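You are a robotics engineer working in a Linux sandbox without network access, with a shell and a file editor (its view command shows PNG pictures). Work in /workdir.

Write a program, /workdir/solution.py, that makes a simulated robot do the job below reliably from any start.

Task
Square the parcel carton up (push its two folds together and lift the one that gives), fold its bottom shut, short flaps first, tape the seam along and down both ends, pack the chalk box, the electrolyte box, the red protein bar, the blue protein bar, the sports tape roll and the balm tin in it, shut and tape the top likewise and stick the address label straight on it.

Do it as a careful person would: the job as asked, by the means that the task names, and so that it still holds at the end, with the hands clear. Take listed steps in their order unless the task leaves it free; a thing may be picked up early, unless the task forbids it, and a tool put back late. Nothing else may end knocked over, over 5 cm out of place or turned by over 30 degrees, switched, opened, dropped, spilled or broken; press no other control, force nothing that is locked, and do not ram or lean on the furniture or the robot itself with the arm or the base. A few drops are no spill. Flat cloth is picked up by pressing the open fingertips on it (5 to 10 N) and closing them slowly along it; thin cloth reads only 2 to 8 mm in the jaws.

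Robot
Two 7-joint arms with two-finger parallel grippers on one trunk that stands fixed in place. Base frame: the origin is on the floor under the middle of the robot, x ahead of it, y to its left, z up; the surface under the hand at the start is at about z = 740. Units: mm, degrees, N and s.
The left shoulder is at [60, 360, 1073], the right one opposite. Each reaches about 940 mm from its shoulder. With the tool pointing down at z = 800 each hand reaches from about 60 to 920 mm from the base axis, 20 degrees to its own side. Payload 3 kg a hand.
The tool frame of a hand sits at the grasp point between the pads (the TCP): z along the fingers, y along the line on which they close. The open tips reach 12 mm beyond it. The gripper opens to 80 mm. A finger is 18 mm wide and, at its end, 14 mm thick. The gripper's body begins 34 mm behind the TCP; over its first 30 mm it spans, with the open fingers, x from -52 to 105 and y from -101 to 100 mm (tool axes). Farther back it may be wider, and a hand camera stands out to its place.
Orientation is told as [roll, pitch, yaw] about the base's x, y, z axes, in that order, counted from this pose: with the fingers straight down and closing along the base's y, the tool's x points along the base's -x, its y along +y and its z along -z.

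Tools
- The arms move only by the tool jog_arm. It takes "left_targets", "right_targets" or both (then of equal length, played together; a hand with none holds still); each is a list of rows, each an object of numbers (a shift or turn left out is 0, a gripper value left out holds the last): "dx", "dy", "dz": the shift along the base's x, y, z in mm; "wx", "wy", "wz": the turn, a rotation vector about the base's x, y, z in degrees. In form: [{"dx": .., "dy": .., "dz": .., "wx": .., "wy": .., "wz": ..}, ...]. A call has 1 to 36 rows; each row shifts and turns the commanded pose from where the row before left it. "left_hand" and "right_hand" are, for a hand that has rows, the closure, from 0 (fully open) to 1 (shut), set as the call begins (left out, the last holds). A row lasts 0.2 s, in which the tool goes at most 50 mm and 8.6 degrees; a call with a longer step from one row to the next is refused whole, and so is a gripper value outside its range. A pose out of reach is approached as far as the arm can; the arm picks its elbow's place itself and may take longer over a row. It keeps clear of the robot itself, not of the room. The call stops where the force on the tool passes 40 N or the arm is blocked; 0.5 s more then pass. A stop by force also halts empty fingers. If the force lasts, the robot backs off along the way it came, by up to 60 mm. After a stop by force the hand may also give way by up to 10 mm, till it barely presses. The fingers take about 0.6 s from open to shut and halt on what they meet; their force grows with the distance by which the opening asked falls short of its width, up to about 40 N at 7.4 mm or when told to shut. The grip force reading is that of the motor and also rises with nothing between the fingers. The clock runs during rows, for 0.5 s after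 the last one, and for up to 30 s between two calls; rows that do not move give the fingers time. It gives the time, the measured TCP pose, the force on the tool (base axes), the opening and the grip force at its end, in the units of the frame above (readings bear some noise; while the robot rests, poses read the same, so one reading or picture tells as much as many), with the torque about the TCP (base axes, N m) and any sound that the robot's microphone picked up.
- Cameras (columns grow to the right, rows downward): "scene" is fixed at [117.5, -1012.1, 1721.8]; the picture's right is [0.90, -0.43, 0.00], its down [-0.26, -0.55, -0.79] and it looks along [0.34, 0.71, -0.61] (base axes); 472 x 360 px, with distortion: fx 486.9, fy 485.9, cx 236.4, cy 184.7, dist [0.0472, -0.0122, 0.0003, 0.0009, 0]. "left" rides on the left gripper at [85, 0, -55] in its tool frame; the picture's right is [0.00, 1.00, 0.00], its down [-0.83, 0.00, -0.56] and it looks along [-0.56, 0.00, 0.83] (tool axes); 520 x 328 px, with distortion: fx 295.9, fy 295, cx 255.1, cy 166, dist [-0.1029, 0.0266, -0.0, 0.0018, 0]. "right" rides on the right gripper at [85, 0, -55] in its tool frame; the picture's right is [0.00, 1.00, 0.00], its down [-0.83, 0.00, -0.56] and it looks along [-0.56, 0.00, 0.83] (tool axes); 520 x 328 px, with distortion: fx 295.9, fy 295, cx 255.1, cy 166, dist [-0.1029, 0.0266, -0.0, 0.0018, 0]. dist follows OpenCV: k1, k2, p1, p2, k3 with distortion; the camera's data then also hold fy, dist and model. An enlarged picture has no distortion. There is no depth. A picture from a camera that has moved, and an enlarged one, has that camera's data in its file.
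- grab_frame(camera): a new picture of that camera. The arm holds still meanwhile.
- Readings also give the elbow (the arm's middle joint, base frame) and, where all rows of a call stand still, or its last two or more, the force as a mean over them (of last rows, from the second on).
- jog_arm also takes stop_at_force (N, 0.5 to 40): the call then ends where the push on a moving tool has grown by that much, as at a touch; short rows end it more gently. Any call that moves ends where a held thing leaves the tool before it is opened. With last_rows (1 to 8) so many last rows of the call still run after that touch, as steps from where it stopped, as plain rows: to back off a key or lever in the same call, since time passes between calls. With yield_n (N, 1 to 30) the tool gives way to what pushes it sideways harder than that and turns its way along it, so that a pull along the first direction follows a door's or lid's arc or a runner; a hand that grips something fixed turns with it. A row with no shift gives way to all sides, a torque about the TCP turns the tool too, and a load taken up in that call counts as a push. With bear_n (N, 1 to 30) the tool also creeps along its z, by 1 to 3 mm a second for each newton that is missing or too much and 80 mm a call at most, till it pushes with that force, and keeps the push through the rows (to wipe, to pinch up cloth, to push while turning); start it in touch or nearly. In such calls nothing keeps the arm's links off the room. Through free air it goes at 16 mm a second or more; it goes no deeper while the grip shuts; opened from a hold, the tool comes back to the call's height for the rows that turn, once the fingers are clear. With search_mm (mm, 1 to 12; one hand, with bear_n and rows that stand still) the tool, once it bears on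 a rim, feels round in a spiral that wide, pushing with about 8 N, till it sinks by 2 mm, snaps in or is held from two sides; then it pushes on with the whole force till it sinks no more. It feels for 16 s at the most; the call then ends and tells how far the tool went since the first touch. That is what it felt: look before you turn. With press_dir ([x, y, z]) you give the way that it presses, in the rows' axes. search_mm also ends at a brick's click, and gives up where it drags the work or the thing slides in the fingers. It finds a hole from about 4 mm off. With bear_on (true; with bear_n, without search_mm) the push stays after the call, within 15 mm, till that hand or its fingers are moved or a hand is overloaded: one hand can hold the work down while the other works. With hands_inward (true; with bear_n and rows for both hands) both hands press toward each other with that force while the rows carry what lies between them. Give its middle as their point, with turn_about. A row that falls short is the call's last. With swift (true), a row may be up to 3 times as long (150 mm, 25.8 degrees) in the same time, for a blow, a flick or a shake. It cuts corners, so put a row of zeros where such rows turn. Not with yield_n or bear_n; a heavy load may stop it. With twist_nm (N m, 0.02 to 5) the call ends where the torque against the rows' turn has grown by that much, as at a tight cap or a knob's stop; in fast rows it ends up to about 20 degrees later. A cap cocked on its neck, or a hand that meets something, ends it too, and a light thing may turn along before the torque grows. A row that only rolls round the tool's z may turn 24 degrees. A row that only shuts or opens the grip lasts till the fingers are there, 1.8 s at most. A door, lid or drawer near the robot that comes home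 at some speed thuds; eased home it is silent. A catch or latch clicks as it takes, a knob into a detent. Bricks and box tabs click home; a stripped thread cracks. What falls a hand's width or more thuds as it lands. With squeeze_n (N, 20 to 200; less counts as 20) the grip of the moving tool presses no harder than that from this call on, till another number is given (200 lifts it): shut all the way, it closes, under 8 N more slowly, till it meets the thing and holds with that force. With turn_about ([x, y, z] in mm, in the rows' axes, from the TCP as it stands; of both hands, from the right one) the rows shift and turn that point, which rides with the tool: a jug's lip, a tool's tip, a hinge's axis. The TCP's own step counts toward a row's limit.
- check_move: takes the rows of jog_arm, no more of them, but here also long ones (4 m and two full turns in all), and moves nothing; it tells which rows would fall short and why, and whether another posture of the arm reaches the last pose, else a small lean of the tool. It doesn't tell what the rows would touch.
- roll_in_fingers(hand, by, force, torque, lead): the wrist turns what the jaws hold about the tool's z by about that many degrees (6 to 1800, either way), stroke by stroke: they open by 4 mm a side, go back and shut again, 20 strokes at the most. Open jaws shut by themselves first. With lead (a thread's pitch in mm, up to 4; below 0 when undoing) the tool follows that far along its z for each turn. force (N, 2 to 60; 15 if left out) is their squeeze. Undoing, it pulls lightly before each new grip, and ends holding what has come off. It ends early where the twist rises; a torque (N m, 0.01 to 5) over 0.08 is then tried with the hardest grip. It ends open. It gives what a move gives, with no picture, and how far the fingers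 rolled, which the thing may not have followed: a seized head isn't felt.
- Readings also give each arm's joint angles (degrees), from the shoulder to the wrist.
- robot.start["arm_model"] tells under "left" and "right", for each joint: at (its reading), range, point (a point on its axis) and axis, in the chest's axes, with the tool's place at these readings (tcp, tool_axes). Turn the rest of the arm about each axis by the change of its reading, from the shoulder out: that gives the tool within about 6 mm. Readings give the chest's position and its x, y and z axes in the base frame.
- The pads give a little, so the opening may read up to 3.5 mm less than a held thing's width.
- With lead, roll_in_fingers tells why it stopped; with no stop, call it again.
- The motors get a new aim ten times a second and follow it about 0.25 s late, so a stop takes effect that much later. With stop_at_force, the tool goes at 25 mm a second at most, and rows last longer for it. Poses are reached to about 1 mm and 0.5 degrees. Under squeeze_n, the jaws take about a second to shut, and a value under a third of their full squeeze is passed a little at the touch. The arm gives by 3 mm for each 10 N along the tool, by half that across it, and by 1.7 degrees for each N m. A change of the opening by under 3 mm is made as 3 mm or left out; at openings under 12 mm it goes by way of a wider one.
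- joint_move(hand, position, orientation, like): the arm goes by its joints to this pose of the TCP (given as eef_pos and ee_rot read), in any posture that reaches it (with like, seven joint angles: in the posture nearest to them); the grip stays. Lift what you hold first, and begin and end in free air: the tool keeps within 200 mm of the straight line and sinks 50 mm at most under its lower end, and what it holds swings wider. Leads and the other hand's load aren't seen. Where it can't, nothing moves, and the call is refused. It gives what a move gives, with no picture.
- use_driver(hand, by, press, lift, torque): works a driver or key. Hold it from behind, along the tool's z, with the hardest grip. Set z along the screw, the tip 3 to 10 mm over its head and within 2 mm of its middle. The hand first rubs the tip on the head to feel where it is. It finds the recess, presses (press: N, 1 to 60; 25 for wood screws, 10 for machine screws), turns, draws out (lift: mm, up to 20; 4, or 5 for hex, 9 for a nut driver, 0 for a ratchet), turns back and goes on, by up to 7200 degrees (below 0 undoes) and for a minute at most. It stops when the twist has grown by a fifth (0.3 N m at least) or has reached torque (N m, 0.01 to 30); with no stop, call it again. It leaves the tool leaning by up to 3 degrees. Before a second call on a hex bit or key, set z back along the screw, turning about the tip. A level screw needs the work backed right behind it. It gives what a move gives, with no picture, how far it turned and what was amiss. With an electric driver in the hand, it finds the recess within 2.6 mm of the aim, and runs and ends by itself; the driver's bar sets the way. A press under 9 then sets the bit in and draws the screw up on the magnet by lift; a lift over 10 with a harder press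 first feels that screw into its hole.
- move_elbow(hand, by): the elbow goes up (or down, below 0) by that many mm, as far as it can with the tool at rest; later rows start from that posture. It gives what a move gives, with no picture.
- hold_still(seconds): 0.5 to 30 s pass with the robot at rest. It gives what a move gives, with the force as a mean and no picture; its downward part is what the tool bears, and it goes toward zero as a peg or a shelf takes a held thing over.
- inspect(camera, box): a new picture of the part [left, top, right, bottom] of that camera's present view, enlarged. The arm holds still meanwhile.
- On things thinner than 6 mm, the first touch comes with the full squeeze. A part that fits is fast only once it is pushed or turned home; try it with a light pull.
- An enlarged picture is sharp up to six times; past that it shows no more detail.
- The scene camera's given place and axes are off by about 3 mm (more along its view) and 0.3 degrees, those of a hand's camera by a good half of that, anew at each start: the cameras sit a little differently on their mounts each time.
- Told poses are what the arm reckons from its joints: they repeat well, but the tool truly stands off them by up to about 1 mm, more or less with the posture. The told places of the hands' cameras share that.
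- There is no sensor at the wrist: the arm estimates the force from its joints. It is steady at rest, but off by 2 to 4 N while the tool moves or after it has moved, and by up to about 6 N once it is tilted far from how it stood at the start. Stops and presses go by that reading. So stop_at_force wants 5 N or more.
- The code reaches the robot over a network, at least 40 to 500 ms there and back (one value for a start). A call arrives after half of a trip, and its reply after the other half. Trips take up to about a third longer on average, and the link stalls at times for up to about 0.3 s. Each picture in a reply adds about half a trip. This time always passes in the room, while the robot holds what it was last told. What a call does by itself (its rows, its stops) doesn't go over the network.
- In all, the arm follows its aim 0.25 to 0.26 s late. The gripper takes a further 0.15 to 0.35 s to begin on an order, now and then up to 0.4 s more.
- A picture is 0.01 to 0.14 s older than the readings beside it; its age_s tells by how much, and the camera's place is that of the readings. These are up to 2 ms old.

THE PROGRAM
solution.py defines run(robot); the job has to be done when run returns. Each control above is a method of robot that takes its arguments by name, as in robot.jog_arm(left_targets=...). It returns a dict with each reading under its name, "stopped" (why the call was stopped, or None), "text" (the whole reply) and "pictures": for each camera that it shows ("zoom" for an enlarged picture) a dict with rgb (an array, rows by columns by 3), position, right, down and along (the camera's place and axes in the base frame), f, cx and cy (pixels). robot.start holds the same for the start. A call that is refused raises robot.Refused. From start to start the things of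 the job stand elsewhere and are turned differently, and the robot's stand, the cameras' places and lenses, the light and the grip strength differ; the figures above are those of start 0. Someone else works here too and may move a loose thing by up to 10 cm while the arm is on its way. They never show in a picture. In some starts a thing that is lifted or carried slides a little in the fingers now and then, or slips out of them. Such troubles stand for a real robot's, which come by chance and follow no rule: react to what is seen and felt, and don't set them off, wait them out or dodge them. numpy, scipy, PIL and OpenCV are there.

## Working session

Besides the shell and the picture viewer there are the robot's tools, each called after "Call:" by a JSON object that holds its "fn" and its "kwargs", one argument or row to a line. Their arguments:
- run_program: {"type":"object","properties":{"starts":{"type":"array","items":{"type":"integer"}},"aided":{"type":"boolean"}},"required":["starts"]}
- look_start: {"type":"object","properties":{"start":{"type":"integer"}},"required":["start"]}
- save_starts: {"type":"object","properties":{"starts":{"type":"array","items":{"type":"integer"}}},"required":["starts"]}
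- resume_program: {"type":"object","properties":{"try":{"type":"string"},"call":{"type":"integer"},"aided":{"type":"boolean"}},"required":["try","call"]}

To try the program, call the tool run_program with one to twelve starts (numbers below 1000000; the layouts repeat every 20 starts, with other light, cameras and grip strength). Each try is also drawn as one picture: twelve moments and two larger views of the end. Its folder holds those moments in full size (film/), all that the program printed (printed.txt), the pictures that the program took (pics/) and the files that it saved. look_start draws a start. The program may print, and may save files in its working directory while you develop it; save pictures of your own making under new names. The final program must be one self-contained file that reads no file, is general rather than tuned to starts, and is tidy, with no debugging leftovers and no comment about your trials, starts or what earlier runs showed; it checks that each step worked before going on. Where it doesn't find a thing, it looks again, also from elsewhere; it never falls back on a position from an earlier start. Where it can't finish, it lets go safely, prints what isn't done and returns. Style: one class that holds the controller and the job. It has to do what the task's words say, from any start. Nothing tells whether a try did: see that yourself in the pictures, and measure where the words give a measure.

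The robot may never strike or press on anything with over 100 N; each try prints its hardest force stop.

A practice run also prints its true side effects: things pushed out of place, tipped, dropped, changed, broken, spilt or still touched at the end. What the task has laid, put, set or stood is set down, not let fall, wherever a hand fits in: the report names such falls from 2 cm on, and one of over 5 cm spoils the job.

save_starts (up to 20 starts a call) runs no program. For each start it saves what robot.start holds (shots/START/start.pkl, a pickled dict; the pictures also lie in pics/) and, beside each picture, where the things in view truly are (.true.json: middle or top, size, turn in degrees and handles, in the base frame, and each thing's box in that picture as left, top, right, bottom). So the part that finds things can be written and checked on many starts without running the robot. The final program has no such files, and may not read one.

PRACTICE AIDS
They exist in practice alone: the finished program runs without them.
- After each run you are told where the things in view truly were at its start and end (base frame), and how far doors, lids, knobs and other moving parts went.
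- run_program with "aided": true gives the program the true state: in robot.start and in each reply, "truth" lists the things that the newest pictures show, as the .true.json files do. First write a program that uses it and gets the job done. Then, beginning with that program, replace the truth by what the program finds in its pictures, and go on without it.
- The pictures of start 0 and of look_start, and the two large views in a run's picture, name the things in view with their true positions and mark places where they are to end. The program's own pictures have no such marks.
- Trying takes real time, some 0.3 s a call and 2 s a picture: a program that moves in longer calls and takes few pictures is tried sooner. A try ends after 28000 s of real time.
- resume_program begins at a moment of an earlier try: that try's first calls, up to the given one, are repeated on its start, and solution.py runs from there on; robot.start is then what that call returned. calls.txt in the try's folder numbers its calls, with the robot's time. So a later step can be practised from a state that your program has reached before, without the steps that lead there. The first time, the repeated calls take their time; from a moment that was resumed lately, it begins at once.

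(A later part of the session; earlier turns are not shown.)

```bash
cd /workdir && sed -n 420,830p src/d_job.py
```

```text
        thing = self.things[name]
        ahead, _, _, half, _, height, _ = thing.bodies[0]
        self.set_jaws(hand, 2 * half + 30)
        for centre, along, across in self.sightings(name, hand):
            poses = way(*max([(side, behind) for side in (1, -1) for behind in (True, False)], key=merit))
            self.swing(hand, poses)
        self.move(**{hand: shifted(poses[1], Z * 30)}, stop_at_force=14)
        self.move(**{hand: poses[1]}, step=8, stop_at_force=14)
        if self.set_jaws(hand, 0, 7, squeeze_n=20) < 10:
            self.things[name] = THINGS[name]
            raise Trouble(f"the {name} does not stand on its edge after all")
        self.trace("pinched")
        self.move(**{hand: poses[2:-1]}, step=10, turn=4, stop_at_force=20, may_stop=True)
        self.trace("tilted")
        self.set_jaws(hand, self.opening(hand) + 18, squeeze_n=200)
        self.move(**{hand: poses[-1]}, step=5)
        self.nudge(hand, Z * 60)
        self.trace("toppled")

    def gun_access(self, pose):
        """The room that the right hand has at the gun's handle, among the other things and within the arm's reach."""
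        room, grip = self.gun_grip(pose)
        if self.things["tape gun"] is OVERTURNED:
            grip = by_the_end(pose, True)
            room = min(6, self.hand_room("right", grip, 60, "tape gun"))
        reach = np.linalg.norm((grip[0] - 210 * grip[1][:, 2] - self.arms["right"].points[0])[:2])
        return min(room, (reach - 240) / 3, (700 - reach) / 3)

    def free_gun(self):
        """Presses on the gun over its roll and slides it to where the hand can take it."""
        def merit(shift):
            points = placed(GUN_HULL * (1, side, 1), pose) + np.linspace(0.4, 1, 4)[:, None, None] * shift
            return (self.gun_access(pose + shift) - 0.03 * np.linalg.norm(shift)
                    + min(10, self.room(points, "tape gun").min(), (points[-1, :12, :2] - self.corners[0]).min()))

        def ease(press):
            way = [press, shifted(press, shift)]
            return (min(15, self.plan("right", way)[0], *[self.hand_room("right", at, 10, "tape gun") for at in way])
                    - 30 * press[1][2, 2])

        pose, side = self.poses["tape gun"], -1 if self.things["tape gun"] is OVERTURNED else 1
        shift = max((level(a) * d for a in range(0, 360, 20) for d in range(30, 301, 30)), key=merit)
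        spot = placed((35, 3 + 5 * side, 58), pose)
        presses = [touching(spot, Z, lean(level(a), tilt)) for a in range(0, 360, 30) for tilt in (0, 25)]
        self.set_jaws("right", 10)
        self.drag("right", "tape gun", max(presses, key=ease), shift)

    def flip_gun(self):
        """Lifts the overturned gun by the end of its handle, so that it hangs, and lays it down on its other side."""
        def way(behind, sense):
            pose, seat = self.poses["tape gun"], self.gun_seat
            grip = by_the_end(pose, behind)
            foot, u = placed((153, -17.5, 0), seat), level(seat[2])
            arc = [(foot - u * 288 * cos(a) + Z * (288 * sin(a) + 29 * cos(a) + max(0, a - 70)),
                    lean(u, 25, not behind)) for a in range(90, -1, -15)]
            halfway = level(pose[2] + (seat[2] - pose[2] + 180) % 360 / 2 - 180 * sense)
            hanging = [self.raised("right", grip, 350), shifted(arc[0], Z * 70)]
            return [grip, shifted(grip, Z * 45), hanging[0],
                    ((hanging[0][0] + hanging[1][0]) / 2, lean(halfway, 0, behind)), hanging[1], *arc]

        def grasp():
            how[:] = max([(behind, sense) for behind in (True, False) for sense in (0, 1)],
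                         key=lambda choice: self.plan("right", way(*choice))[0])
            return way(*how)

        how = []
        self.set_jaws("right", 60)
        self.move(right=self.approach("right", "tape gun", grasp), step=10, stop_at_force=14)
        if not 15 < self.set_jaws("right", 0, 7, squeeze_n=20) < 28:
            raise Trouble("the tape gun is not in the fingers")
        self.fallen.add("tape gun")
        self.move(right=way(*how)[1:3], step=15)
        self.trace("hangs")
        self.move(right=way(*how)[3:6], step=20, turn=5)
        self.trace("turned")
        self.move(right=way(*how)[6:], step=12)
        self.trace("laid")
        self.poses["tape gun"] = self.gun_seat
        self.set_jaws("right", 60, squeeze_n=200)
        self.nudge("right", Z * 60)

    # ---- making room ----

    def choose_site(self):
        """Picks the place for the carton that suits the arms best and has the least in its way."""
        sites = np.array([(x, y, TABLE) for x in range(440, 620, 5) for y in range(-130, 100, 5)])
        room = self.room(sites[:, None] + WORK_ROOM @ rot(Z, SEAM).T, "carton", "tape gun", *ITEMS).min(1)
        loose = sum(np.interp(leeway(name, self.poses[name], sites), [-1, 0, 12], [-weight, -3, 0])
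                    for name, weight in {"tape gun": 16, **dict.fromkeys(ITEMS, 8)}.items())
        x, y = sites.T[:2]
        reach = np.min([x - 475, y + 45, 0.35 * (x - 520) - 18 - y, 600 - x - 0.5 * y, x - self.corners[0, 0] - 140], 0)
        score = (4 * room.clip(None, 4) + room.clip(None, 15) + loose + 4 * reach.clip(None, 0)
                 - 0.002 * ((sites - BEST_SITE) ** 2).sum(1))
        self.site = sites[np.argmax(score)]
        self.trace("site %s room %d reach %d" % (self.site[:2], room[np.argmax(score)], reach[np.argmax(score)]))

    def make_room(self):
        self.set_aside("right", "tape gun")
        for name in ITEMS:
            self.set_aside("left", name)

    def set_aside(self, hand, name):
        """Moves a thing, if it lies in the way of the work."""
        self.recover(hand, name)
        if leeway(name, self.poses[name], self.site[None])[0] < 0:
            if name in ITEMS:
                self.pick(name)
            else:
                self.take_gun()
            self.put_back(hand, self.free_spot(hand))
            self.trace("aside %s %s" % (name, self.poses[name].round()))

    def free_spot(self, hand):
        """The best pose for the thing that a hand carries: on the table, out of the way and within easy reach."""
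        load, base = self.loads[hand], self.arms[hand].points[0]
        outline = (self.outline(hand) @ load.grip[1].T + load.grip[0] - (*load.seat[:2], TABLE)) @ rot(Z, load.seat[2])

        def merit(spot):
            points = placed(outline, spot)
            own = points[-len(load.points):, :2]
            room = min(self.room(points).min(), leeway(load.name, spot, self.site[None])[0],
                       (own - self.corners[0]).min() + 15, (self.corners[1] - own).min(), 35)
            reach = np.linalg.norm((points[0] - base)[:2])
            return room + 3 * min(room, 10) - 0.001 * (reach - 500) ** 2 - 0.05 * abs(spot[2] - load.seat[2])

        def ease(spot):
            grip = moved(load.grip, load.seat, spot)
            return merit(spot) + 2 * min(15, self.plan(hand, [self.raised(hand, grip, 140), grip])[0])

        spots = [vec(x, base[1] + y, load.seat[2] + turn) for x in range(340, 860, 20) for y in range(-240, 241, 20)
                 for turn in ((0,) if load.name in ITEMS else (-60, -30, 0, 30))]
        best = max(sorted(spots, key=merit)[-12:], key=ease)
        self.trace("spot %.0f %.0f" % (merit(best), ease(best) - merit(best)), None)
        return best

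    # ---- erecting the carton ----

    def open_up(self):
        if self.things["carton"] is LYING_TUBE and self.watch()[0] < 10:
            self.expect(FLAT)
        if self.things["carton"] is FLAT or self.poses["carton"][3] < 28:
            self.open_tube()
            if self.watch()[0] < 28:
                raise Trouble("it does not stay open")

    def square_up(self):
        if self.things["carton"] is LYING_TUBE:
            slant = self.poses["carton"][3]
            self.stand_up(0, 1.5 + 87 * sin(slant), 136, STANDING_TUBE, slant + 4)
        for _ in range(3):
            slant, = self.watch()
            if abs(slant - 89) < 6:
                return
            self.true_up(133 if slant < 90 else 60)
        raise Trouble("it does not stay square")

    def open_tube(self):
        """Pushes the folds together, lifts the right one and holds the tube open till the creases keep some set."""
        first, = self.poses["carton"][3:] if len(self.poses["carton"]) > 3 else [2]

        def slide(angle):
            return 168 * (cos(first) - cos(min(angle, 75)))

        def left(angle, press):
            tilt = np.interp(angle, [42, 60, 75, 88], [0, 12, 29, 39])
            clear = np.interp(angle, [12, 30, 75, 88], [2.2, 4, 4, 14])
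            under = max(0, clear + 18 * sin(tilt) - 5) * cos(angle) / sin(angle)
            along = slide(angle) + under - 12 * sin(tilt) - 9 * cos(tilt) + press
            return fold + e * along + Z * (clear + 12 * cos(tilt) + 9 * sin(tilt)), lean(e, tilt)

        def right(angle, press):
            edge = fold + e * (slide(angle) + 240 + 170 * cos(angle)) + Z * (170 * sin(angle) + 1.5)
            return edge + e * (9 - press) + Z * 9, lean(-e, 0)

        def over(height):
            """Both hands above the carton, a little inside its folds."""
            return dict(left=shifted(left(first, 20), Z * (8 + height + 30 * sin(first))),
                        right=shifted(right(first, 20), Z * (8 + height)))

        def squeeze(angles, presses):
            self.move(left=list(map(left, angles, presses)), right=list(map(right, angles, presses)))

        def wanted_shift():
            """How far the flat carton is to go, off the robot's trunk and the gun, to leave room for the hands."""
            centre, e, across = self.place("carton")
            shifts = across * np.sign(across[0]) * max(0, 440 - centre[0]) - np.outer(range(0, 100, 3), e)
            right_fold = centre + e * 205 + np.outer(np.linspace(-135, 135, 19), across)
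            gaps = distance(right_fold + shifts[:, None], THINGS["tape gun"].bodies, self.poses["tape gun"]).min(1)
            return shifts[np.argmax(gaps.clip(None, 35) - np.arange(len(gaps)))] * (first < 10)

        if np.linalg.norm(wanted_shift()) > 8:
            self.drag_carton(0, 10, wanted_shift())
        self.move(**{h: [self.aim[h]] * 3 for h in HANDS}, jaws=dict(left=64, right=6))
        for height in (170, 35):
            for centre, e, across in self.sightings("carton", *HANDS):
                fold = centre - e * (120 + 85 * cos(first))
                for hand, pose in over(height).items():
                    self.swing(hand, [pose, over(0)[hand]], jog=height < 100)
        if np.linalg.norm(wanted_shift()) > 18:
            raise Trouble("the hands have no room at it")
        sweep = [(0, 0), (0, 14), (42, 14), (42, -14), (27, -14), (27, 0)]      # eases off what lies at the left fold
        self.move(left=[shifted(over(5)["left"], across * aside - e * out) for out, aside in sweep],
                  right=[over(5)["right"], shifted(over(5)["right"], e * 27)], step=5)
        self.move(left=left(first, -7), right=right(first, -7), step=4, stop_at_force=20)
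        self.expect(LYING_TUBE, 36, at=(fold + e * (slide(36) + 120 + 85 * cos(36)), heading(e)))
        angles = np.r_[2, 3, 4, 5, 6, 8, 10, 12, np.linspace(15, 75, 20), 78, 81].clip(first)
        for firm in np.arange(9, 16, 1.5):
            presses = np.interp(angles, [6, 12, 25, 45], [firm, 6, 3, 1.5])
            self.move(left=left(first, presses[0]), right=right(first, presses[0]), step=3)
            if self.last["right_wrist_force"] @ e > 27:
                break
        self.trace("squeezed")
        squeeze(angles[1:], presses[1:])
        self.trace("open")
        self.wait(24)
        squeeze(np.linspace(78, 45, 12), [-2] * 12)
        self.trace("back")
        self.nudge("left", -e * 45, step=4)
        self.move(left=shifted(self.aim["left"], Z * 200), right=shifted(self.aim["right"], Z * 130 + e * 15))

    def stand_up(self, ahead, rise, half, *form):
        """Pinches the upper long flap of the lying carton and turns it up, so that the carton stands at the site.

        The middle of its walls lies ahead of its outline's middle and rises above the table by these lengths,
        and half is how far it reaches beyond them, away from the robot. It ends in the given form.
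        """
        def path(skew, side):
            tool = frame(rot(Z, skew) @ -near, Z * side)
            middle = centre - near * ahead + Z * rise
            grip = middle + e * 35 + near * 112 + Z * (rise - 1.75)
            pinch = grip + Z * max(0, TABLE + 114 - grip[2]), tool
            poses = [shifted(pinch, Z * 150 - tool[:, 2] * 65), shifted(pinch, -tool[:, 2] * 65), pinch]
            for k in np.linspace(0, 1, 13):
                turn = rot(Z, wrap(SEAM - heading(-e)) * k * k) @ rot(-e, 90 * k)
                height = 70 + half * sin(90 * k) + rise * cos(90 * k)
                x, y, _ = middle + (self.site - middle) * k
                at = vec(max(x, self.site[0]), y, TABLE + height)
                poses.append((at + turn @ (grip - middle), turn @ tool))
            return poses + [shifted(poses[-1], -Z * 62)]

        centre, e, near = self.place("carton")
        hand, *how = max((("left", 0, 1), ("left", -15, 1), ("left", 0, -1), ("right", 15, 1), ("right", 0, -1)),
                         key=lambda c: self.plan(c[0], path(*c[1:]))[0])
        self.set_jaws(hand, 80)
        for centre, e, near in self.sightings("carton", hand, HANDS[hand == "left"]):
            way = path(*how)
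            self.swing(hand, way)
        self.move(**{hand: way[1]})
        self.move(**{hand: way[2]}, step=20)
        if not 1 < self.set_jaws(hand, 0) < 8:
            raise Trouble("the flap is not in the fingers")
        self.trace(hand + " pinched")
        self.move(**{hand: way[3:10]}, step=20, turn=5)
        self.expect(*form, at=(self.site, SEAM))
        self.move(**{hand: way[10:]}, step=20, turn=5)
        self.trace("turned")
        self.nudge(hand, -Z * 8, step=3)
        self.set_jaws(hand, 40)
        self.nudge(hand, Z * 50, step=25)
        self.nudge(hand, Z * 50, may_stop=True)
        self.trace("stands")

    def true_up(self, past):
        """Pinches both short flaps of the standing tube and shears it past square, so that it ends square."""
        def pinch(hand, angle, share):
            side = 1 if hand == "left" else -1
            along = rot(Z, wrap(SEAM - heading(s)) * share) @ s
            outward = side * rot(Z, angle - 90) @ along
            middle = centre + (self.site - centre) * share
            return middle + side * 120 * along + 1.5 * outward + Z * 252, frame(-Z, side * outward)

        self.move(**{h: [self.aim[h]] * 3 for h in HANDS}, jaws=dict(left=70, right=70))
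        for centre, s, _ in self.sightings("carton", *HANDS):
            slant = self.poses["carton"][3]
            for h in HANDS:
                self.swing(h, [shifted(pinch(h, slant, 0), Z * 90), pinch(h, slant, 0), pinch(h, past, 1)])
        self.move(**{h: pinch(h, slant, 0) for h in HANDS}, step=15)
        self.move(**{h: [self.aim[h]] * 4 for h in HANDS}, jaws=dict(left=0, right=0))
        self.trace("pinched")
        if all(1 < self.opening(h) < 8 for h in HANDS):
            self.move(**{h: [pinch(h, *at) for at in np.linspace((slant, 0), (past, 1), 24)] for h in HANDS}, step=10)
            self.wait(27 if past > 90 else 3)
            self.move(**{h: [pinch(h, a, 1) for a in np.linspace(past, 87, 12)] for h in HANDS}, step=10)
            self.expect(STANDING_TUBE, 87, at=(self.site, SEAM))
        self.move(**{h: [self.aim[h]] * 4 for h in HANDS}, jaws=dict(left=40, right=40))
        self.move(**{h: shifted(self.aim[h], Z * 80) for h in HANDS})
        self.trace("square")

    # ---- folding ----

    def fold(self, top):
        """Folds the upper end shut, short flaps first; the left hand stays on the long flaps."""
        if self.things["carton"] is not HALF_OPEN[top]:
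            self.expect(OPEN[top], 0, 0, 0, 0)
            self.watch()
            self.fold_short(top)
            self.expect(HALF_OPEN[top], 0, 0)
        self.fold_long(top, *self.watch())

    def fold_short(self, top):
        """Bends both short flaps in at once, well past level, and holds them there till they keep their set."""
        def pose(hand, angle, gap=0):
            inward = -s if hand == "left" else s
            z, outer = inward * sin(42) - Z * cos(42), Z * sin(angle) - inward * cos(angle)
            hinge = centre - inward * 121.5 + far * 22 + Z * (top - 6)
            spot = hinge + np.interp(angle, [0, 70, 135], [70, 58, 42]) * (Z * cos(angle) + inward * sin(angle))
            return touching(spot + (2 + gap) * outer, outer, frame(z, np.cross(z, -far)))

        angles = np.linspace(0, 125, 22)
        self.move(**{h: [self.aim[h]] * 3 for h in HANDS}, jaws=dict(left=0, right=0))
        for centre, s, far in self.sightings("carton", *HANDS):
            for h in HANDS:
                self.swing(h, [shifted(pose(h, 0, 70), Z * 100)] + [pose(h, a) for a in angles[::7]])
        self.move(**{h: [pose(h, 0, 70), pose(h, 0, 20)] for h in HANDS})
        self.move(**{h: [pose(h, a) for a in angles] for h in HANDS}, step=15)
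        self.trace("short")
        self.wait(20)
        self.move(left=shifted(self.aim["left"], Z * 170 + s * 80), right=shifted(self.aim["right"], Z * 170 - s * 80),
                  step=25)
        self.trace("shortoff")

    def astride(self, top, height):
        """The left hand's pose over both long flaps, near the left end of the seam."""
        centre, s, _ = self.place("carton")
        return centre + s * 85 + Z * (top + 14.7 + height), lean(-s, 25)

    def fold_long(self, top, near_angle, far_angle):
        """Holds the short flaps down, creases each long flap by its end and leaves the left hand holding all shut."""
        def hold(height):
            return centre + Z * (top + 7.5 + height), lean(-far, 24, False)

        def pinch(side, angle, out=0):
            turn = rot(s, -angle * side)
            return centre + far * 87 * side + Z * (top - 2) - s * (98 + out) + turn @ Z * 68, turn @ lean(s, 70, False)

        def crease(side, start, end):
            self.move(right=[pinch(side, angle) for angle in np.linspace(start, end, 8)[1:]], step=15)

        def grasp(side, angle):
            self.move(right=pinch(side, angle, 50), jaws=dict(right=44))
            self.move(right=pinch(side, angle), step=20)
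            if not 1 < self.set_jaws("right", 0) < 8:
                raise Trouble("the long flap is not in the fingers")

        def let_go(side, angle):
            self.set_jaws("right", 30)
            self.move(right=pinch(side, angle, 55), step=15)

        self.move(**{h: [self.aim[h]] * 3 for h in HANDS}, jaws=dict(left=80, right=44))
        for centre, s, far in self.sightings("carton", *HANDS):
            self.swing("left", [hold(130), hold(0), self.astride(top, 130), self.astride(top, 0)])
            self.swing("right", [shifted(pinch(-1, 0, 90), Z * 40), *[pinch(k, a) for k in (-1, 1) for a in (0, 68)]])
        grasp(-1, near_angle)
        if near_angle < 20:
            self.move(left=hold(45))
            self.move(left=hold(0), step=8)
            self.trace("hold")
            crease(-1, near_angle, 40)
            self.move(left=shifted(hold(60), s * 10 + far * 15))
        self.move(left=[shifted(hold(130), s * 60 + far * 20), self.astride(top, 130)])
        crease(-1, 40, 68)
        self.wait(15)
        crease(-1, 68, 40)
        let_go(-1, 40)
        self.poses["carton"][3] = 38
        self.trace("f1")
        grasp(1, far_angle)
        crease(1, far_angle, 68)
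        self.wait(5)
        crease(1, 68, 45)
        self.move(left=self.astride(top, 75))
        self.move(left=self.astride(top, 44), step=8)
        self.trace("f2")
        let_go(1, 45)
        self.press_shut(top)
        self.nudge("right", Z * 100 - s * 60)
        self.trace("shut")

    def press_shut(self, top):
        self.move(left=self.astride(top, 0), step=6, jaws=dict(left=66))
        self.move(left=self.astride(top, -7), step=3)
        self.expect(SHUT[top])

    # ---- taping ----

    def seal(self, top):
        """Tapes the seam, puts the gun down and checks the strip."""
        if not self.taped:
            self.recover("right", "tape gun")
            self.hold_shut(top)
            self.take_gun()
            self.tape(top)
            self.taped = True
            self.put_gun_away(top)
        self.taped = False
        self.check_tape(top)

    def hold_shut(self, top):
        """Sees that the left hand holds the long flaps down, with the carton at the site."""
        if self.pose("left")[0][2] > TABLE + top + 30:
            self.expect(HALF_OPEN[top], 60, 60)
            self.watch()
            self.set_jaws("left", 80)
            self.swing("left", [self.astride(top, 130), self.astride(top, 0)])
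            self.move(left=self.astride(top, 60), step=15)
            self.press_shut(top)
        astray = self.place("carton")[0] - self.site
        if np.linalg.norm(astray) > 30:
            self.set_aside("right", "tape gun")
            self.nudge("left", -astray, step=5)
            self.poses["carton"] = self.poses["carton"] - astray
```

```bash
cd /workdir && sed -n 830,1212p src/d_job.py
```

```text
            self.poses["carton"] = self.poses["carton"] - astray
            self.trace("reseated")
        centre, s, far = self.place("carton")
        self.swing("right", [viewpoint(centre + Z * top * 0.7, unit(s + far * 0.6), 35, 380)])
        self.find("carton", "left", "right")

    def put_gun_away(self, top):
        """Lays the gun down: where it belongs, if it is not in the way there or if the top is taped."""
        load, centre = self.loads["right"], self.place("carton")[0]
        aside = top == ON_LEGS and leeway("tape gun", self.gun_home, self.site[None])[0] < 0
        seat = self.free_spot("right") if aside else self.gun_home
        self.swing("right", [self.raised("right", moved(load.grip, load.seat, seat), h) for h in (200, 45, 0)])
        shifts = np.outer(range(0, 130, 10), Y)
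        room = leeway("tape gun", seat, centre + shifts, OUTLINE, SHUT[top])
        if top == UPRIGHT and room[0] < 5:
            self.drag_carton(85, top, shifts[np.argmax(room.clip(None, 15))])
        self.park("left")
        self.put_back("right", seat)
        if not aside:
            self.gun_home = None

    def return_gun(self):
        if self.gun_home is not None:
            self.take_gun()
            self.put_gun_away(UPRIGHT)

    def check_tape(self, top):
        """Sees that the carton stays shut, with tape all along its seam and down both ends."""
        centre, s, _ = self.place("carton")
        for hand, inward in zip(HANDS, (-s, s)):
            self.swing(hand, [viewpoint(centre + Z * top, inward, 50, 480)], PARK_POSTURE)
        views = [self.look(h) for h in HANDS]
        if not self.sight("carton", views):
            raise Trouble("the flaps do not stay shut")
        stations = np.array([(123, top - down) for down in (40, 30, 20, 10)] + [(a, top) for a in range(112, -1, -8)])
        contrast = [taped(view, stations * (side, 1), self.poses["carton"]) for view, side in zip(views, (1, -1))]
        self.trace("tape " + " | ".join(" ".join("%.0f" % (100 * x) for x in c) for c in contrast))
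        if np.min(contrast) < 0.15:
            raise Trouble("the strip is not whole")

    def gun_grip(self, pose):
        """The room that the hand has at the gun in a pose, and its grip, which may be off the handle's middle."""
        grips = [(placed(GUN_GRIP + Y * off, pose), rot(Z, pose[2]) @ GUN_TOOL) for off in (0, 8, -8, 16, -16, 23, -23)]
        rooms = [min(6, self.hand_room("right", grip, 80, "tape gun")) for grip in grips]
        return max(rooms), grips[np.argmax(rooms)]

    def take_gun(self):
        """Lifts the tape gun by its handle, which comes to rest against the hand."""
        def off_middle(grip):
            return (grip[0] - placed(GUN_GRIP, self.poses["tape gun"])) * (1, 1, 0)

        def grasp():
            grip = self.gun_grip(self.poses["tape gun"])[1]
            self.set_jaws("right", min(80, 50 + 2 * np.linalg.norm(off_middle(grip))), 2)
            return [grip]

        self.recover("right", "tape gun")
        grip = self.approach("right", "tape gun", grasp)
        self.move(right=grip, step=10, stop_at_force=14)
        self.set_jaws("right", 0, 6, squeeze_n=200)
        self.gun_seat = self.poses["tape gun"] = self.poses["tape gun"] + off_middle(grip)
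        if self.gun_home is None:
            self.gun_home = self.gun_seat
        self.lift("right", "tape gun", grip, GUN_HULL, 22)
        self.trace("lifted", None)

    def roller_in_hand(self):
        """Where the gun's roller is, in the tool's axes; a look at the gun tells if it has slid in the fingers."""
        if not self.holds("right"):
            raise Trouble("the tape gun is not in the fingers")
        load = self.loads["right"]
        quality, seat = fit([carried(self.look("right"), self.pose("right"), load.grip)], HELD_GUN, vec(*load.seat, 0))
        slid = vec((seat[:3] - load.seat) @ level(load.seat[2]), 0, -seat[3])
        self.trace("inhand %.2f %s" % (quality, slid.round(1)), "right")
        return (GUN_ROLLER - GUN_GRIP + slid * (quality > 0.85)) @ GUN_TOOL

    def tape(self, top):
        """Rolls the gun up the right end, along the seam and down the left end, and cuts the tape there.

        On the ends, the wrist twists on to press the roller; more and more, since the handle prises the jaws open.
        """
        centre, s, far = self.place("carton")

        def gun(along, height, slant, twist=0):
            u, v = s * sin(slant) - Z * cos(slant), -s * cos(slant) - Z * sin(slant)
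            tool = np.column_stack([u, v, np.cross(u, v)]) @ GUN_TOOL
            return centre + s * along + Z * (top + height) - tool @ roller, rot(far, twist) @ tool

        def brace(height):
            return centre + far * 76 + s * 60 + Z * (top + 15 + height), lean(-far, 36)

        def roll(step, *stations):
            """Moves the roller on straight lines through (along, height, slant, twist) stations."""
            poses = []
            for station in stations:
                n = int(np.ceil(max(abs(vec(*station) - at) / (step, step, 3, 1.5)))) or 1
                poses += [gun(*p) for p in np.linspace(at, station, n + 1)[1:]]
                at[:] = station
            self.move(right=poses)
            return self.last["right_wrist_force"][2]

        wall = 123.3 + 12
        at = vec(-wall - 40, 60, 12, 0)
        roller = (GUN_ROLLER - GUN_GRIP) @ GUN_TOOL
        self.swing("right", [gun(*at), gun(-wall, -50, 12, 8), gun(-wall, 12, 12), gun(0, 12, 0), gun(wall, 12, -48),
                             gun(wall, -50, -52, -12), gun(wall + 10, -50, -26)], TAPE_POSTURE)
        roller = self.roller_in_hand()
        roll(30, (-wall - 40, -50, 12, 0), (-wall - 8, -50, 12, 0))
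        for twist in (6, 8, 10, 12):
            roll(3, (-wall, -50, 12, at[3]), (-wall, -50, 12, twist))
            self.trace("wall", None)
            if "heard: rip" in self.last["text"]:       # the tape has taken
                break
        roll(4, (-wall, -2, 12, twist + 4.5))
        self.trace("up", None)
        free = roll(4, (-wall + 1, 5, 12, twist + 1), (-wall + 2, 13, 12, twist - 5), (-wall + 8, 16, 12, 0),
                    (-wall + 20, 16, 12, 0))
        self.trace("over", None)
        height = next((h for h in np.arange(13.5, -6, -1.5) if roll(3, (-wall + 20, h, 12, 0)) > free + 6), None)
        if height is None:
            raise Trouble("the roller does not meet the top")
        roller, at[1] = roller + GUN_TOOL[0] * (height - 9), 9
        self.trace("felt %.1f" % height, None)
        roll(10, (-20, 8.5, 5, 0))
        self.trace("top", None)
        self.move(left=shifted(self.astride(top, 70), s * 40))
        self.swing("left", [shifted(brace(70), s * 30), brace(0)], BRACE_POSTURE)
        self.move(left=brace(15))
        self.move(left=brace(-8), step=4)
        self.trace("brace", None)
        roll(10, (30, 8.5, -13, 0), (wall - 18, 6, -46, 0))
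        self.trace("end", None)
        for wide in wall + vec(0, 4, 8):
            roll(4, (wall - 7, 8, -48, 0), (wide - 1, 10, -48, 0), (wide + 3, 2, -48, 0), (wide, -8, -47.5, -2.5))
            borne = roll(4, (wall, -15, -47.5, -6))
            self.trace("corner", None)
            if borne < free + 10:
                break
        roll(4, (wall, -50, -47.5, -18))
        self.trace("down", None)
        roll(4, (wall + 1, -50, -40, -13), (wall + 7, -50, -26, -9))
        self.trace("cut", None)
        roll(6, (wall + 22, -50, -30, -4))
        roll(30, (wall + 14, -5, -44, 0), (wall + 8, 26, -44, 0), (wall - 20, 32, -44, 0), (30, 50, -15, 0))
        self.trace("away", None)
        self.nudge("left", Z * 80 + far * 20)

    # ---- turning over ----

    def turn_over(self):
        if self.things["carton"] is SHUT[ON_LEGS]:
            self.tip_over()
        if self.things["carton"] is ON_ITS_SIDE:
            self.watch()
            self.stand_up(42, 88.5, 53, OPEN[UPRIGHT], 0, 0, 0, 0)
        self.watch()

    def tip_over(self):
        """Clamps the carton by its end walls and lays it on its side, with the open end toward the robot."""
        def clamp(hand, share, gap, lift=0):
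            """The right hand's open fingers turn the carton; a corner of the left hand's shut ones is the pivot."""
            swivel = rot(Z, wrap(SEAM - 5 - heading(s)) * share)
            along, turn = swivel @ s, swivel @ rot(s, 90 * share)
            middle = centre + (goal - centre) * share + Z * (136.5 * cos(90 * share) + 88.5 * sin(90 * share) + lift)
            axle = middle + turn @ (Z * 5 - far * 42)
            if hand == "left":
                return touching(axle + along * (123.3 + gap), along, rot(s, 42) @ lean(rot(Z, -7) @ -s, 48, False))
            return axle - along * (123.3 + 13.3 + gap), turn @ rot(s, -42) @ lean(s, 81, False)

        goal = self.site + level(SEAM - 95) * 42
        self.move(**{h: [self.aim[h]] * 3 for h in HANDS}, jaws=dict(left=0, right=50))
        for centre, s, far in self.sightings("carton", *HANDS):
            ways = {h: [clamp(h, k, -6, 12) for k in np.linspace(0, 1, 16)] for h in HANDS}
            for h in HANDS:
                self.swing(h, [clamp(h, 0, 40, 90)] + ways[h][::5])
        self.move(**{h: [clamp(h, 0, 25, 20), clamp(h, 0, 15)] for h in HANDS}, step=20)
        self.move(**{h: clamp(h, 0, -6) for h in HANDS}, step=3)
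        self.trace("clamped")
        self.move(**{h: ways[h][:8] for h in HANDS}, step=15, turn=5)
        self.expect(ON_ITS_SIDE, at=(self.site, SEAM - 185))
        self.move(**{h: ways[h][8:] for h in HANDS}, step=15, turn=5)
        self.trace("tipped")
        self.move(**{h: clamp(h, 1, -6) for h in HANDS}, step=3)
        self.move(**{h: clamp(h, 1, 15) for h in HANDS}, step=4)
        self.move(**{h: clamp(h, 1, 60, 120) for h in HANDS}, step=25)
        self.trace("lies")

    # ---- packing ----

    def pack(self, name):
        if name in self.dropped and self.lies_inside(name):
            return self.poses.pop(name, None)
        if "left" not in self.loads:
            self.pick(name)
        self.dropped.add(name)
        self.put_in(name)
        if not self.lies_inside(name):
            raise Trouble("it is not to be seen in the carton")

    def lies_inside(self, name):
        """Looks into the carton from above and tells if an item's colour shows there."""
        centre, _, far = self.place("carton")
        self.swing("left", [viewpoint(centre + Z * 50, far, 3, 400)])
        view = self.look("left")
        part = share(view, [block(200, 140, 20, 60)], self.poses["carton"], ITEMS[name].colour)
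        self.inside(name, view, part)
        return part > 0.004

    def near(self, name):
        """An item and those around it, the nearest first."""
        gaps = {other: np.linalg.norm(self.place(other)[0] - self.place(name)[0]) for other in self.poses}
        return [other for other in sorted(gaps, key=gaps.get) if other in ITEMS and gaps[other] < 180]

    def look_round(self, name):
        self.swing("left", [overlook(np.maximum(self.place(name)[0], (450, -np.inf, 0)))])
        view = self.look("left")
        for other in self.near(name):
            self.sight(other, [view])

    def access(self, name, pose):
        """The room that the left hand has at an item, among the other things and beside the arm's own base."""
        return min(max(self.hand_room("left", grip, ITEMS[name].width + 26, name) for grip in grips(name, pose)),
                   np.linalg.norm((pose - self.arms["left"].points[0])[:2]) - 330)

    def pick(self, name):
        """Lifts an item by its narrow sides."""
        def merit(grip):
            return (3 * min(10, self.hand_room("left", grip, width + 26, name))
                    + min(20, self.plan("left", [shifted(grip, Z * 45), grip])[0])
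                    + 2 * grip[1][:, 0] @ self.aim["left"][1][:, 0])

        width = ITEMS[name].width
        if name not in self.poses:
            self.fallen.add(name)
        self.recover("left", name)
        self.free_item(name)
        self.set_jaws("left", width + 26)
        grip = self.approach("left", name, lambda: [max(grips(name, self.poses[name]), key=merit)])
        self.trace("room %d" % self.hand_room("left", grip, width + 26, name), None)
        self.move(left=grip, step=10, stop_at_force=14)
        if abs(self.set_jaws("left", 0, 7, squeeze_n=20) - ITEMS[name].height) < 4:
            self.things[name] = FORMS[name][1]
            raise Trouble(f"the {name} stands on its edge")
        self.lift("left", name, grip, THINGS[name].shape()[0], width - 1)

    def free_item(self, name):
        """Gives the hand room at an item: rakes it into the open or, if it is hemmed in, moves a neighbour away."""
        for _ in range(5):
            self.look_round(name)
            free = [other for other in self.near(name) if self.access(other, self.poses[other]) >= 0]
            if name in free:
                return
            if not self.rake(name, 26 if free else self.access(name, self.poses[name]) + 20):
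                if not free:
                    return
                self.pick(free[0])
                self.put_back("left", self.free_spot("left"))

    def rake(self, name, least):
        """Draws an item over the table with the fingertips, if a stroke has at least this merit; tells if it did."""
        def stroke(shift):
            behind = ((outline - centre) @ unit(shift)).min() - 14
            start = centre + unit(shift) * behind + Z * 26, lean(-unit(shift), 30, False)
            return [self.raised("left", start, 130), shifted(start, Z * 45), start, shifted(start, shift)]

        def merit(shift):
            goal = (centre + shift)[:2]
            access = min(self.access(name, vec(*goal, yaw)) for yaw in (self.poses[name][2], heading(shift) + 90))
            room = min(self.room(outline + np.linspace(0.3, 1, 5)[:, None, None] * shift, name).min(),
                       *[self.hand_room("left", pose, 14, name) for pose in stroke(shift)[2:]],
                       (goal - self.corners[0]).min() - 45, (self.corners[1] - goal).min() - 45)
            return min(access, 20) + 2 * min(room, 8) - 0.03 * np.linalg.norm(shift)

        self.set_jaws("left", 14)
        for centre, _, _ in self.sightings(name, "left"):
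            outline = placed(np.vstack([THINGS[name].shape()[0] * (k, 1, 1) for k in (0, 0.5, 1)]), self.poses[name])
            shifts = sorted((level(a) * d for a in range(0, 360, 15) for d in range(40, 181, 20)), key=merit)
            shift = max(shifts[-16:], key=lambda by: merit(by) + 3 * min(10, self.plan("left", stroke(by))[0]))
            if merit(shift) < least:
                return False
            self.swing("left", stroke(shift))
        self.trace("rake %s merit %d plan %d" % (shift.round(), merit(shift), self.plan("left", stroke(shift))[0]), None)
        self.move(left=stroke(shift)[1])
        self.move(left=stroke(shift)[2], step=8, stop_at_force=12)
        self.move(left=stroke(shift)[3], step=8, stop_at_force=12, may_stop=True)
        self.nudge("left", Z * 60 - unit(shift) * 8, step=20)
        self.move(left=self.raised("left", self.aim["left"], 130))
        self.poses[name] = self.poses[name] + shift
        return True

    def put_in(self, name):
        """Sets the item in the left hand down on its pile."""
        it = ITEMS[name]

        def at(height, inward=0):
            return centre + far * it.side * (it.reach - inward) + Z * height, lean(far * it.side, it.tilt)

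        low = it.floor + max(it.height - 4, 17) + 1.5
        for centre, _, far in self.sightings("carton", *HANDS):
            self.swing("left", [at(330), at(low)])
        if not self.holds("left"):
            raise Trouble("it is not in the fingers")
        self.move(left=at(225, 14))
        why = self.move(left=[at(168, 14), at(166), at(low)], step=8, stop_at_force=10, may_stop=True)
        self.trace("in %s %.1f" % (bool(why), self.pose("left")[0][2] - TABLE - low), "left")
        if self.pose("left")[0][2] > TABLE + min(low + 40, UPRIGHT - 10):
            raise Trouble("it does not go down")
        self.release("left", it.width + 16)
        self.move(left=[at(168), at(230)], step=15)
        self.move(left=at(330))

    # ---- the label ----

    def take_label(self):
        """Scoops the label's free end up with the lower finger, pinches it and lifts it off the feeder."""
        def grasp(side, skew):
            tool = frame(d * cos(54) - Z * sin(54), Z * side) @ rot(Y, skew)
            return centre - d * 35 + Z * 76.5 - tool[:, 2] * 12, tool

        def way(how):
            return [shifted(grasp(*how), by) for by in (Z * 65 - d * 24, -d * 24, 0, Z * 19 + d * 5, Z * 110)]

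        def merit(how):
            return (min(15, self.plan("right", way(how))[0]) - abs(how[1]) / 5
                    + min(10, self.hand_room("right", way(how)[1], 36, "label")))

        self.set_jaws("right", 36)
        centre, d, _ = self.place("label")
        how = max([(side, skew) for side in (1, -1) for skew in (0, 20, -20)], key=merit)
        for centre, d, _ in self.sightings("label", "right"):
            self.swing("right", way(how))
        self.move(right=way(how)[1], step=20)
        self.move(right=way(how)[2:4], step=4)
        self.trace("scooped", "right")
        self.set_jaws("right", 0)
        self.trace("label %d %d" % how, "right")
        self.move(right=way(how)[4], step=5)
        left_over = share(self.look("right"), THINGS["label"].shape(), self.poses["label"], "white")
        self.trace("peeled %.2f" % left_over, "right")
        if left_over > 0.5:
            raise Trouble("it stays on the feeder")
        self.loads["right"] = Load("label", self.poses["label"], grasp(*how), block(50, 50, 20, 110), 0)

    def stick_label(self):
        """Lays the label on the near flap, along the seam, presses it down all over and sees that it lies straight."""
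        def hold(height):
            back = np.interp(height, [34, 50, 70, 85], [103, 98, 86, 73.5])
            load = self.loads["right"]
            tool = rot(far, 54 - 40) @ rot(Z, heading(s) - load.seat[2]) @ load.grip[1]
            return middle + s * (62 - back) + Z * height + 12 * (s * cos(40) - Z * sin(40) - tool[:, 2]), tool

        def dab(along, height):
            return middle + s * along + Z * (14.9 + height), lean(-s, 30)

        self.set_jaws("left", 30)
        for centre, s, far in self.sightings("carton", "left"):
            middle = centre - far * 43.5 + Z * UPRIGHT
            if "right" in self.loads:
                self.swing("right", [hold(130), hold(34)])
            self.swing("left", [dab(130, 90), dab(45, 0), dab(-50, 0)])
        self.trace("over", "left")
        if "right" in self.loads:
            self.move(right=[hold(h) for h in (85, 70, 50, 34)], step=6)
            self.move(left=dab(42, 15))
            self.move(left=dab(42, -3), step=3)
            self.trace("press", "left")
            self.release("right", 16)
            self.nudge("right", -s * 32 + Z * 8, step=3)
            self.nudge("right", -s * 60 + Z * 80)
        for opening in (4, 30, 50):
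            self.move(left=[dab(45, 8)] * 3, jaws=dict(left=opening), step=20)
            self.move(left=[dab(along, h) for along in np.linspace(45, -50, 7) for h in (5, 1, -3, -3, 5)], step=20)
        self.nudge("left", Z * 100 + s * 40)
        self.watch()
        quality, pose = fit([self.look(h) for h in HANDS], STUCK_LABEL, vec(*middle[:2], heading(s)))
        self.trace("end q%.2f s %.1f far %.1f turn %.1f" % (quality, (pose - self.place("carton")[0]) @ s,
                   (pose - self.place("carton")[0]) @ far, pose[2] - self.poses["carton"][2]), "left")
        if quality < 0.8 or abs(wrap(pose[2] - self.poses["carton"][2], 180)) > 6:
            raise Trouble("it does not lie flat and straight")


def run(robot):
    Packer(robot).run()
```

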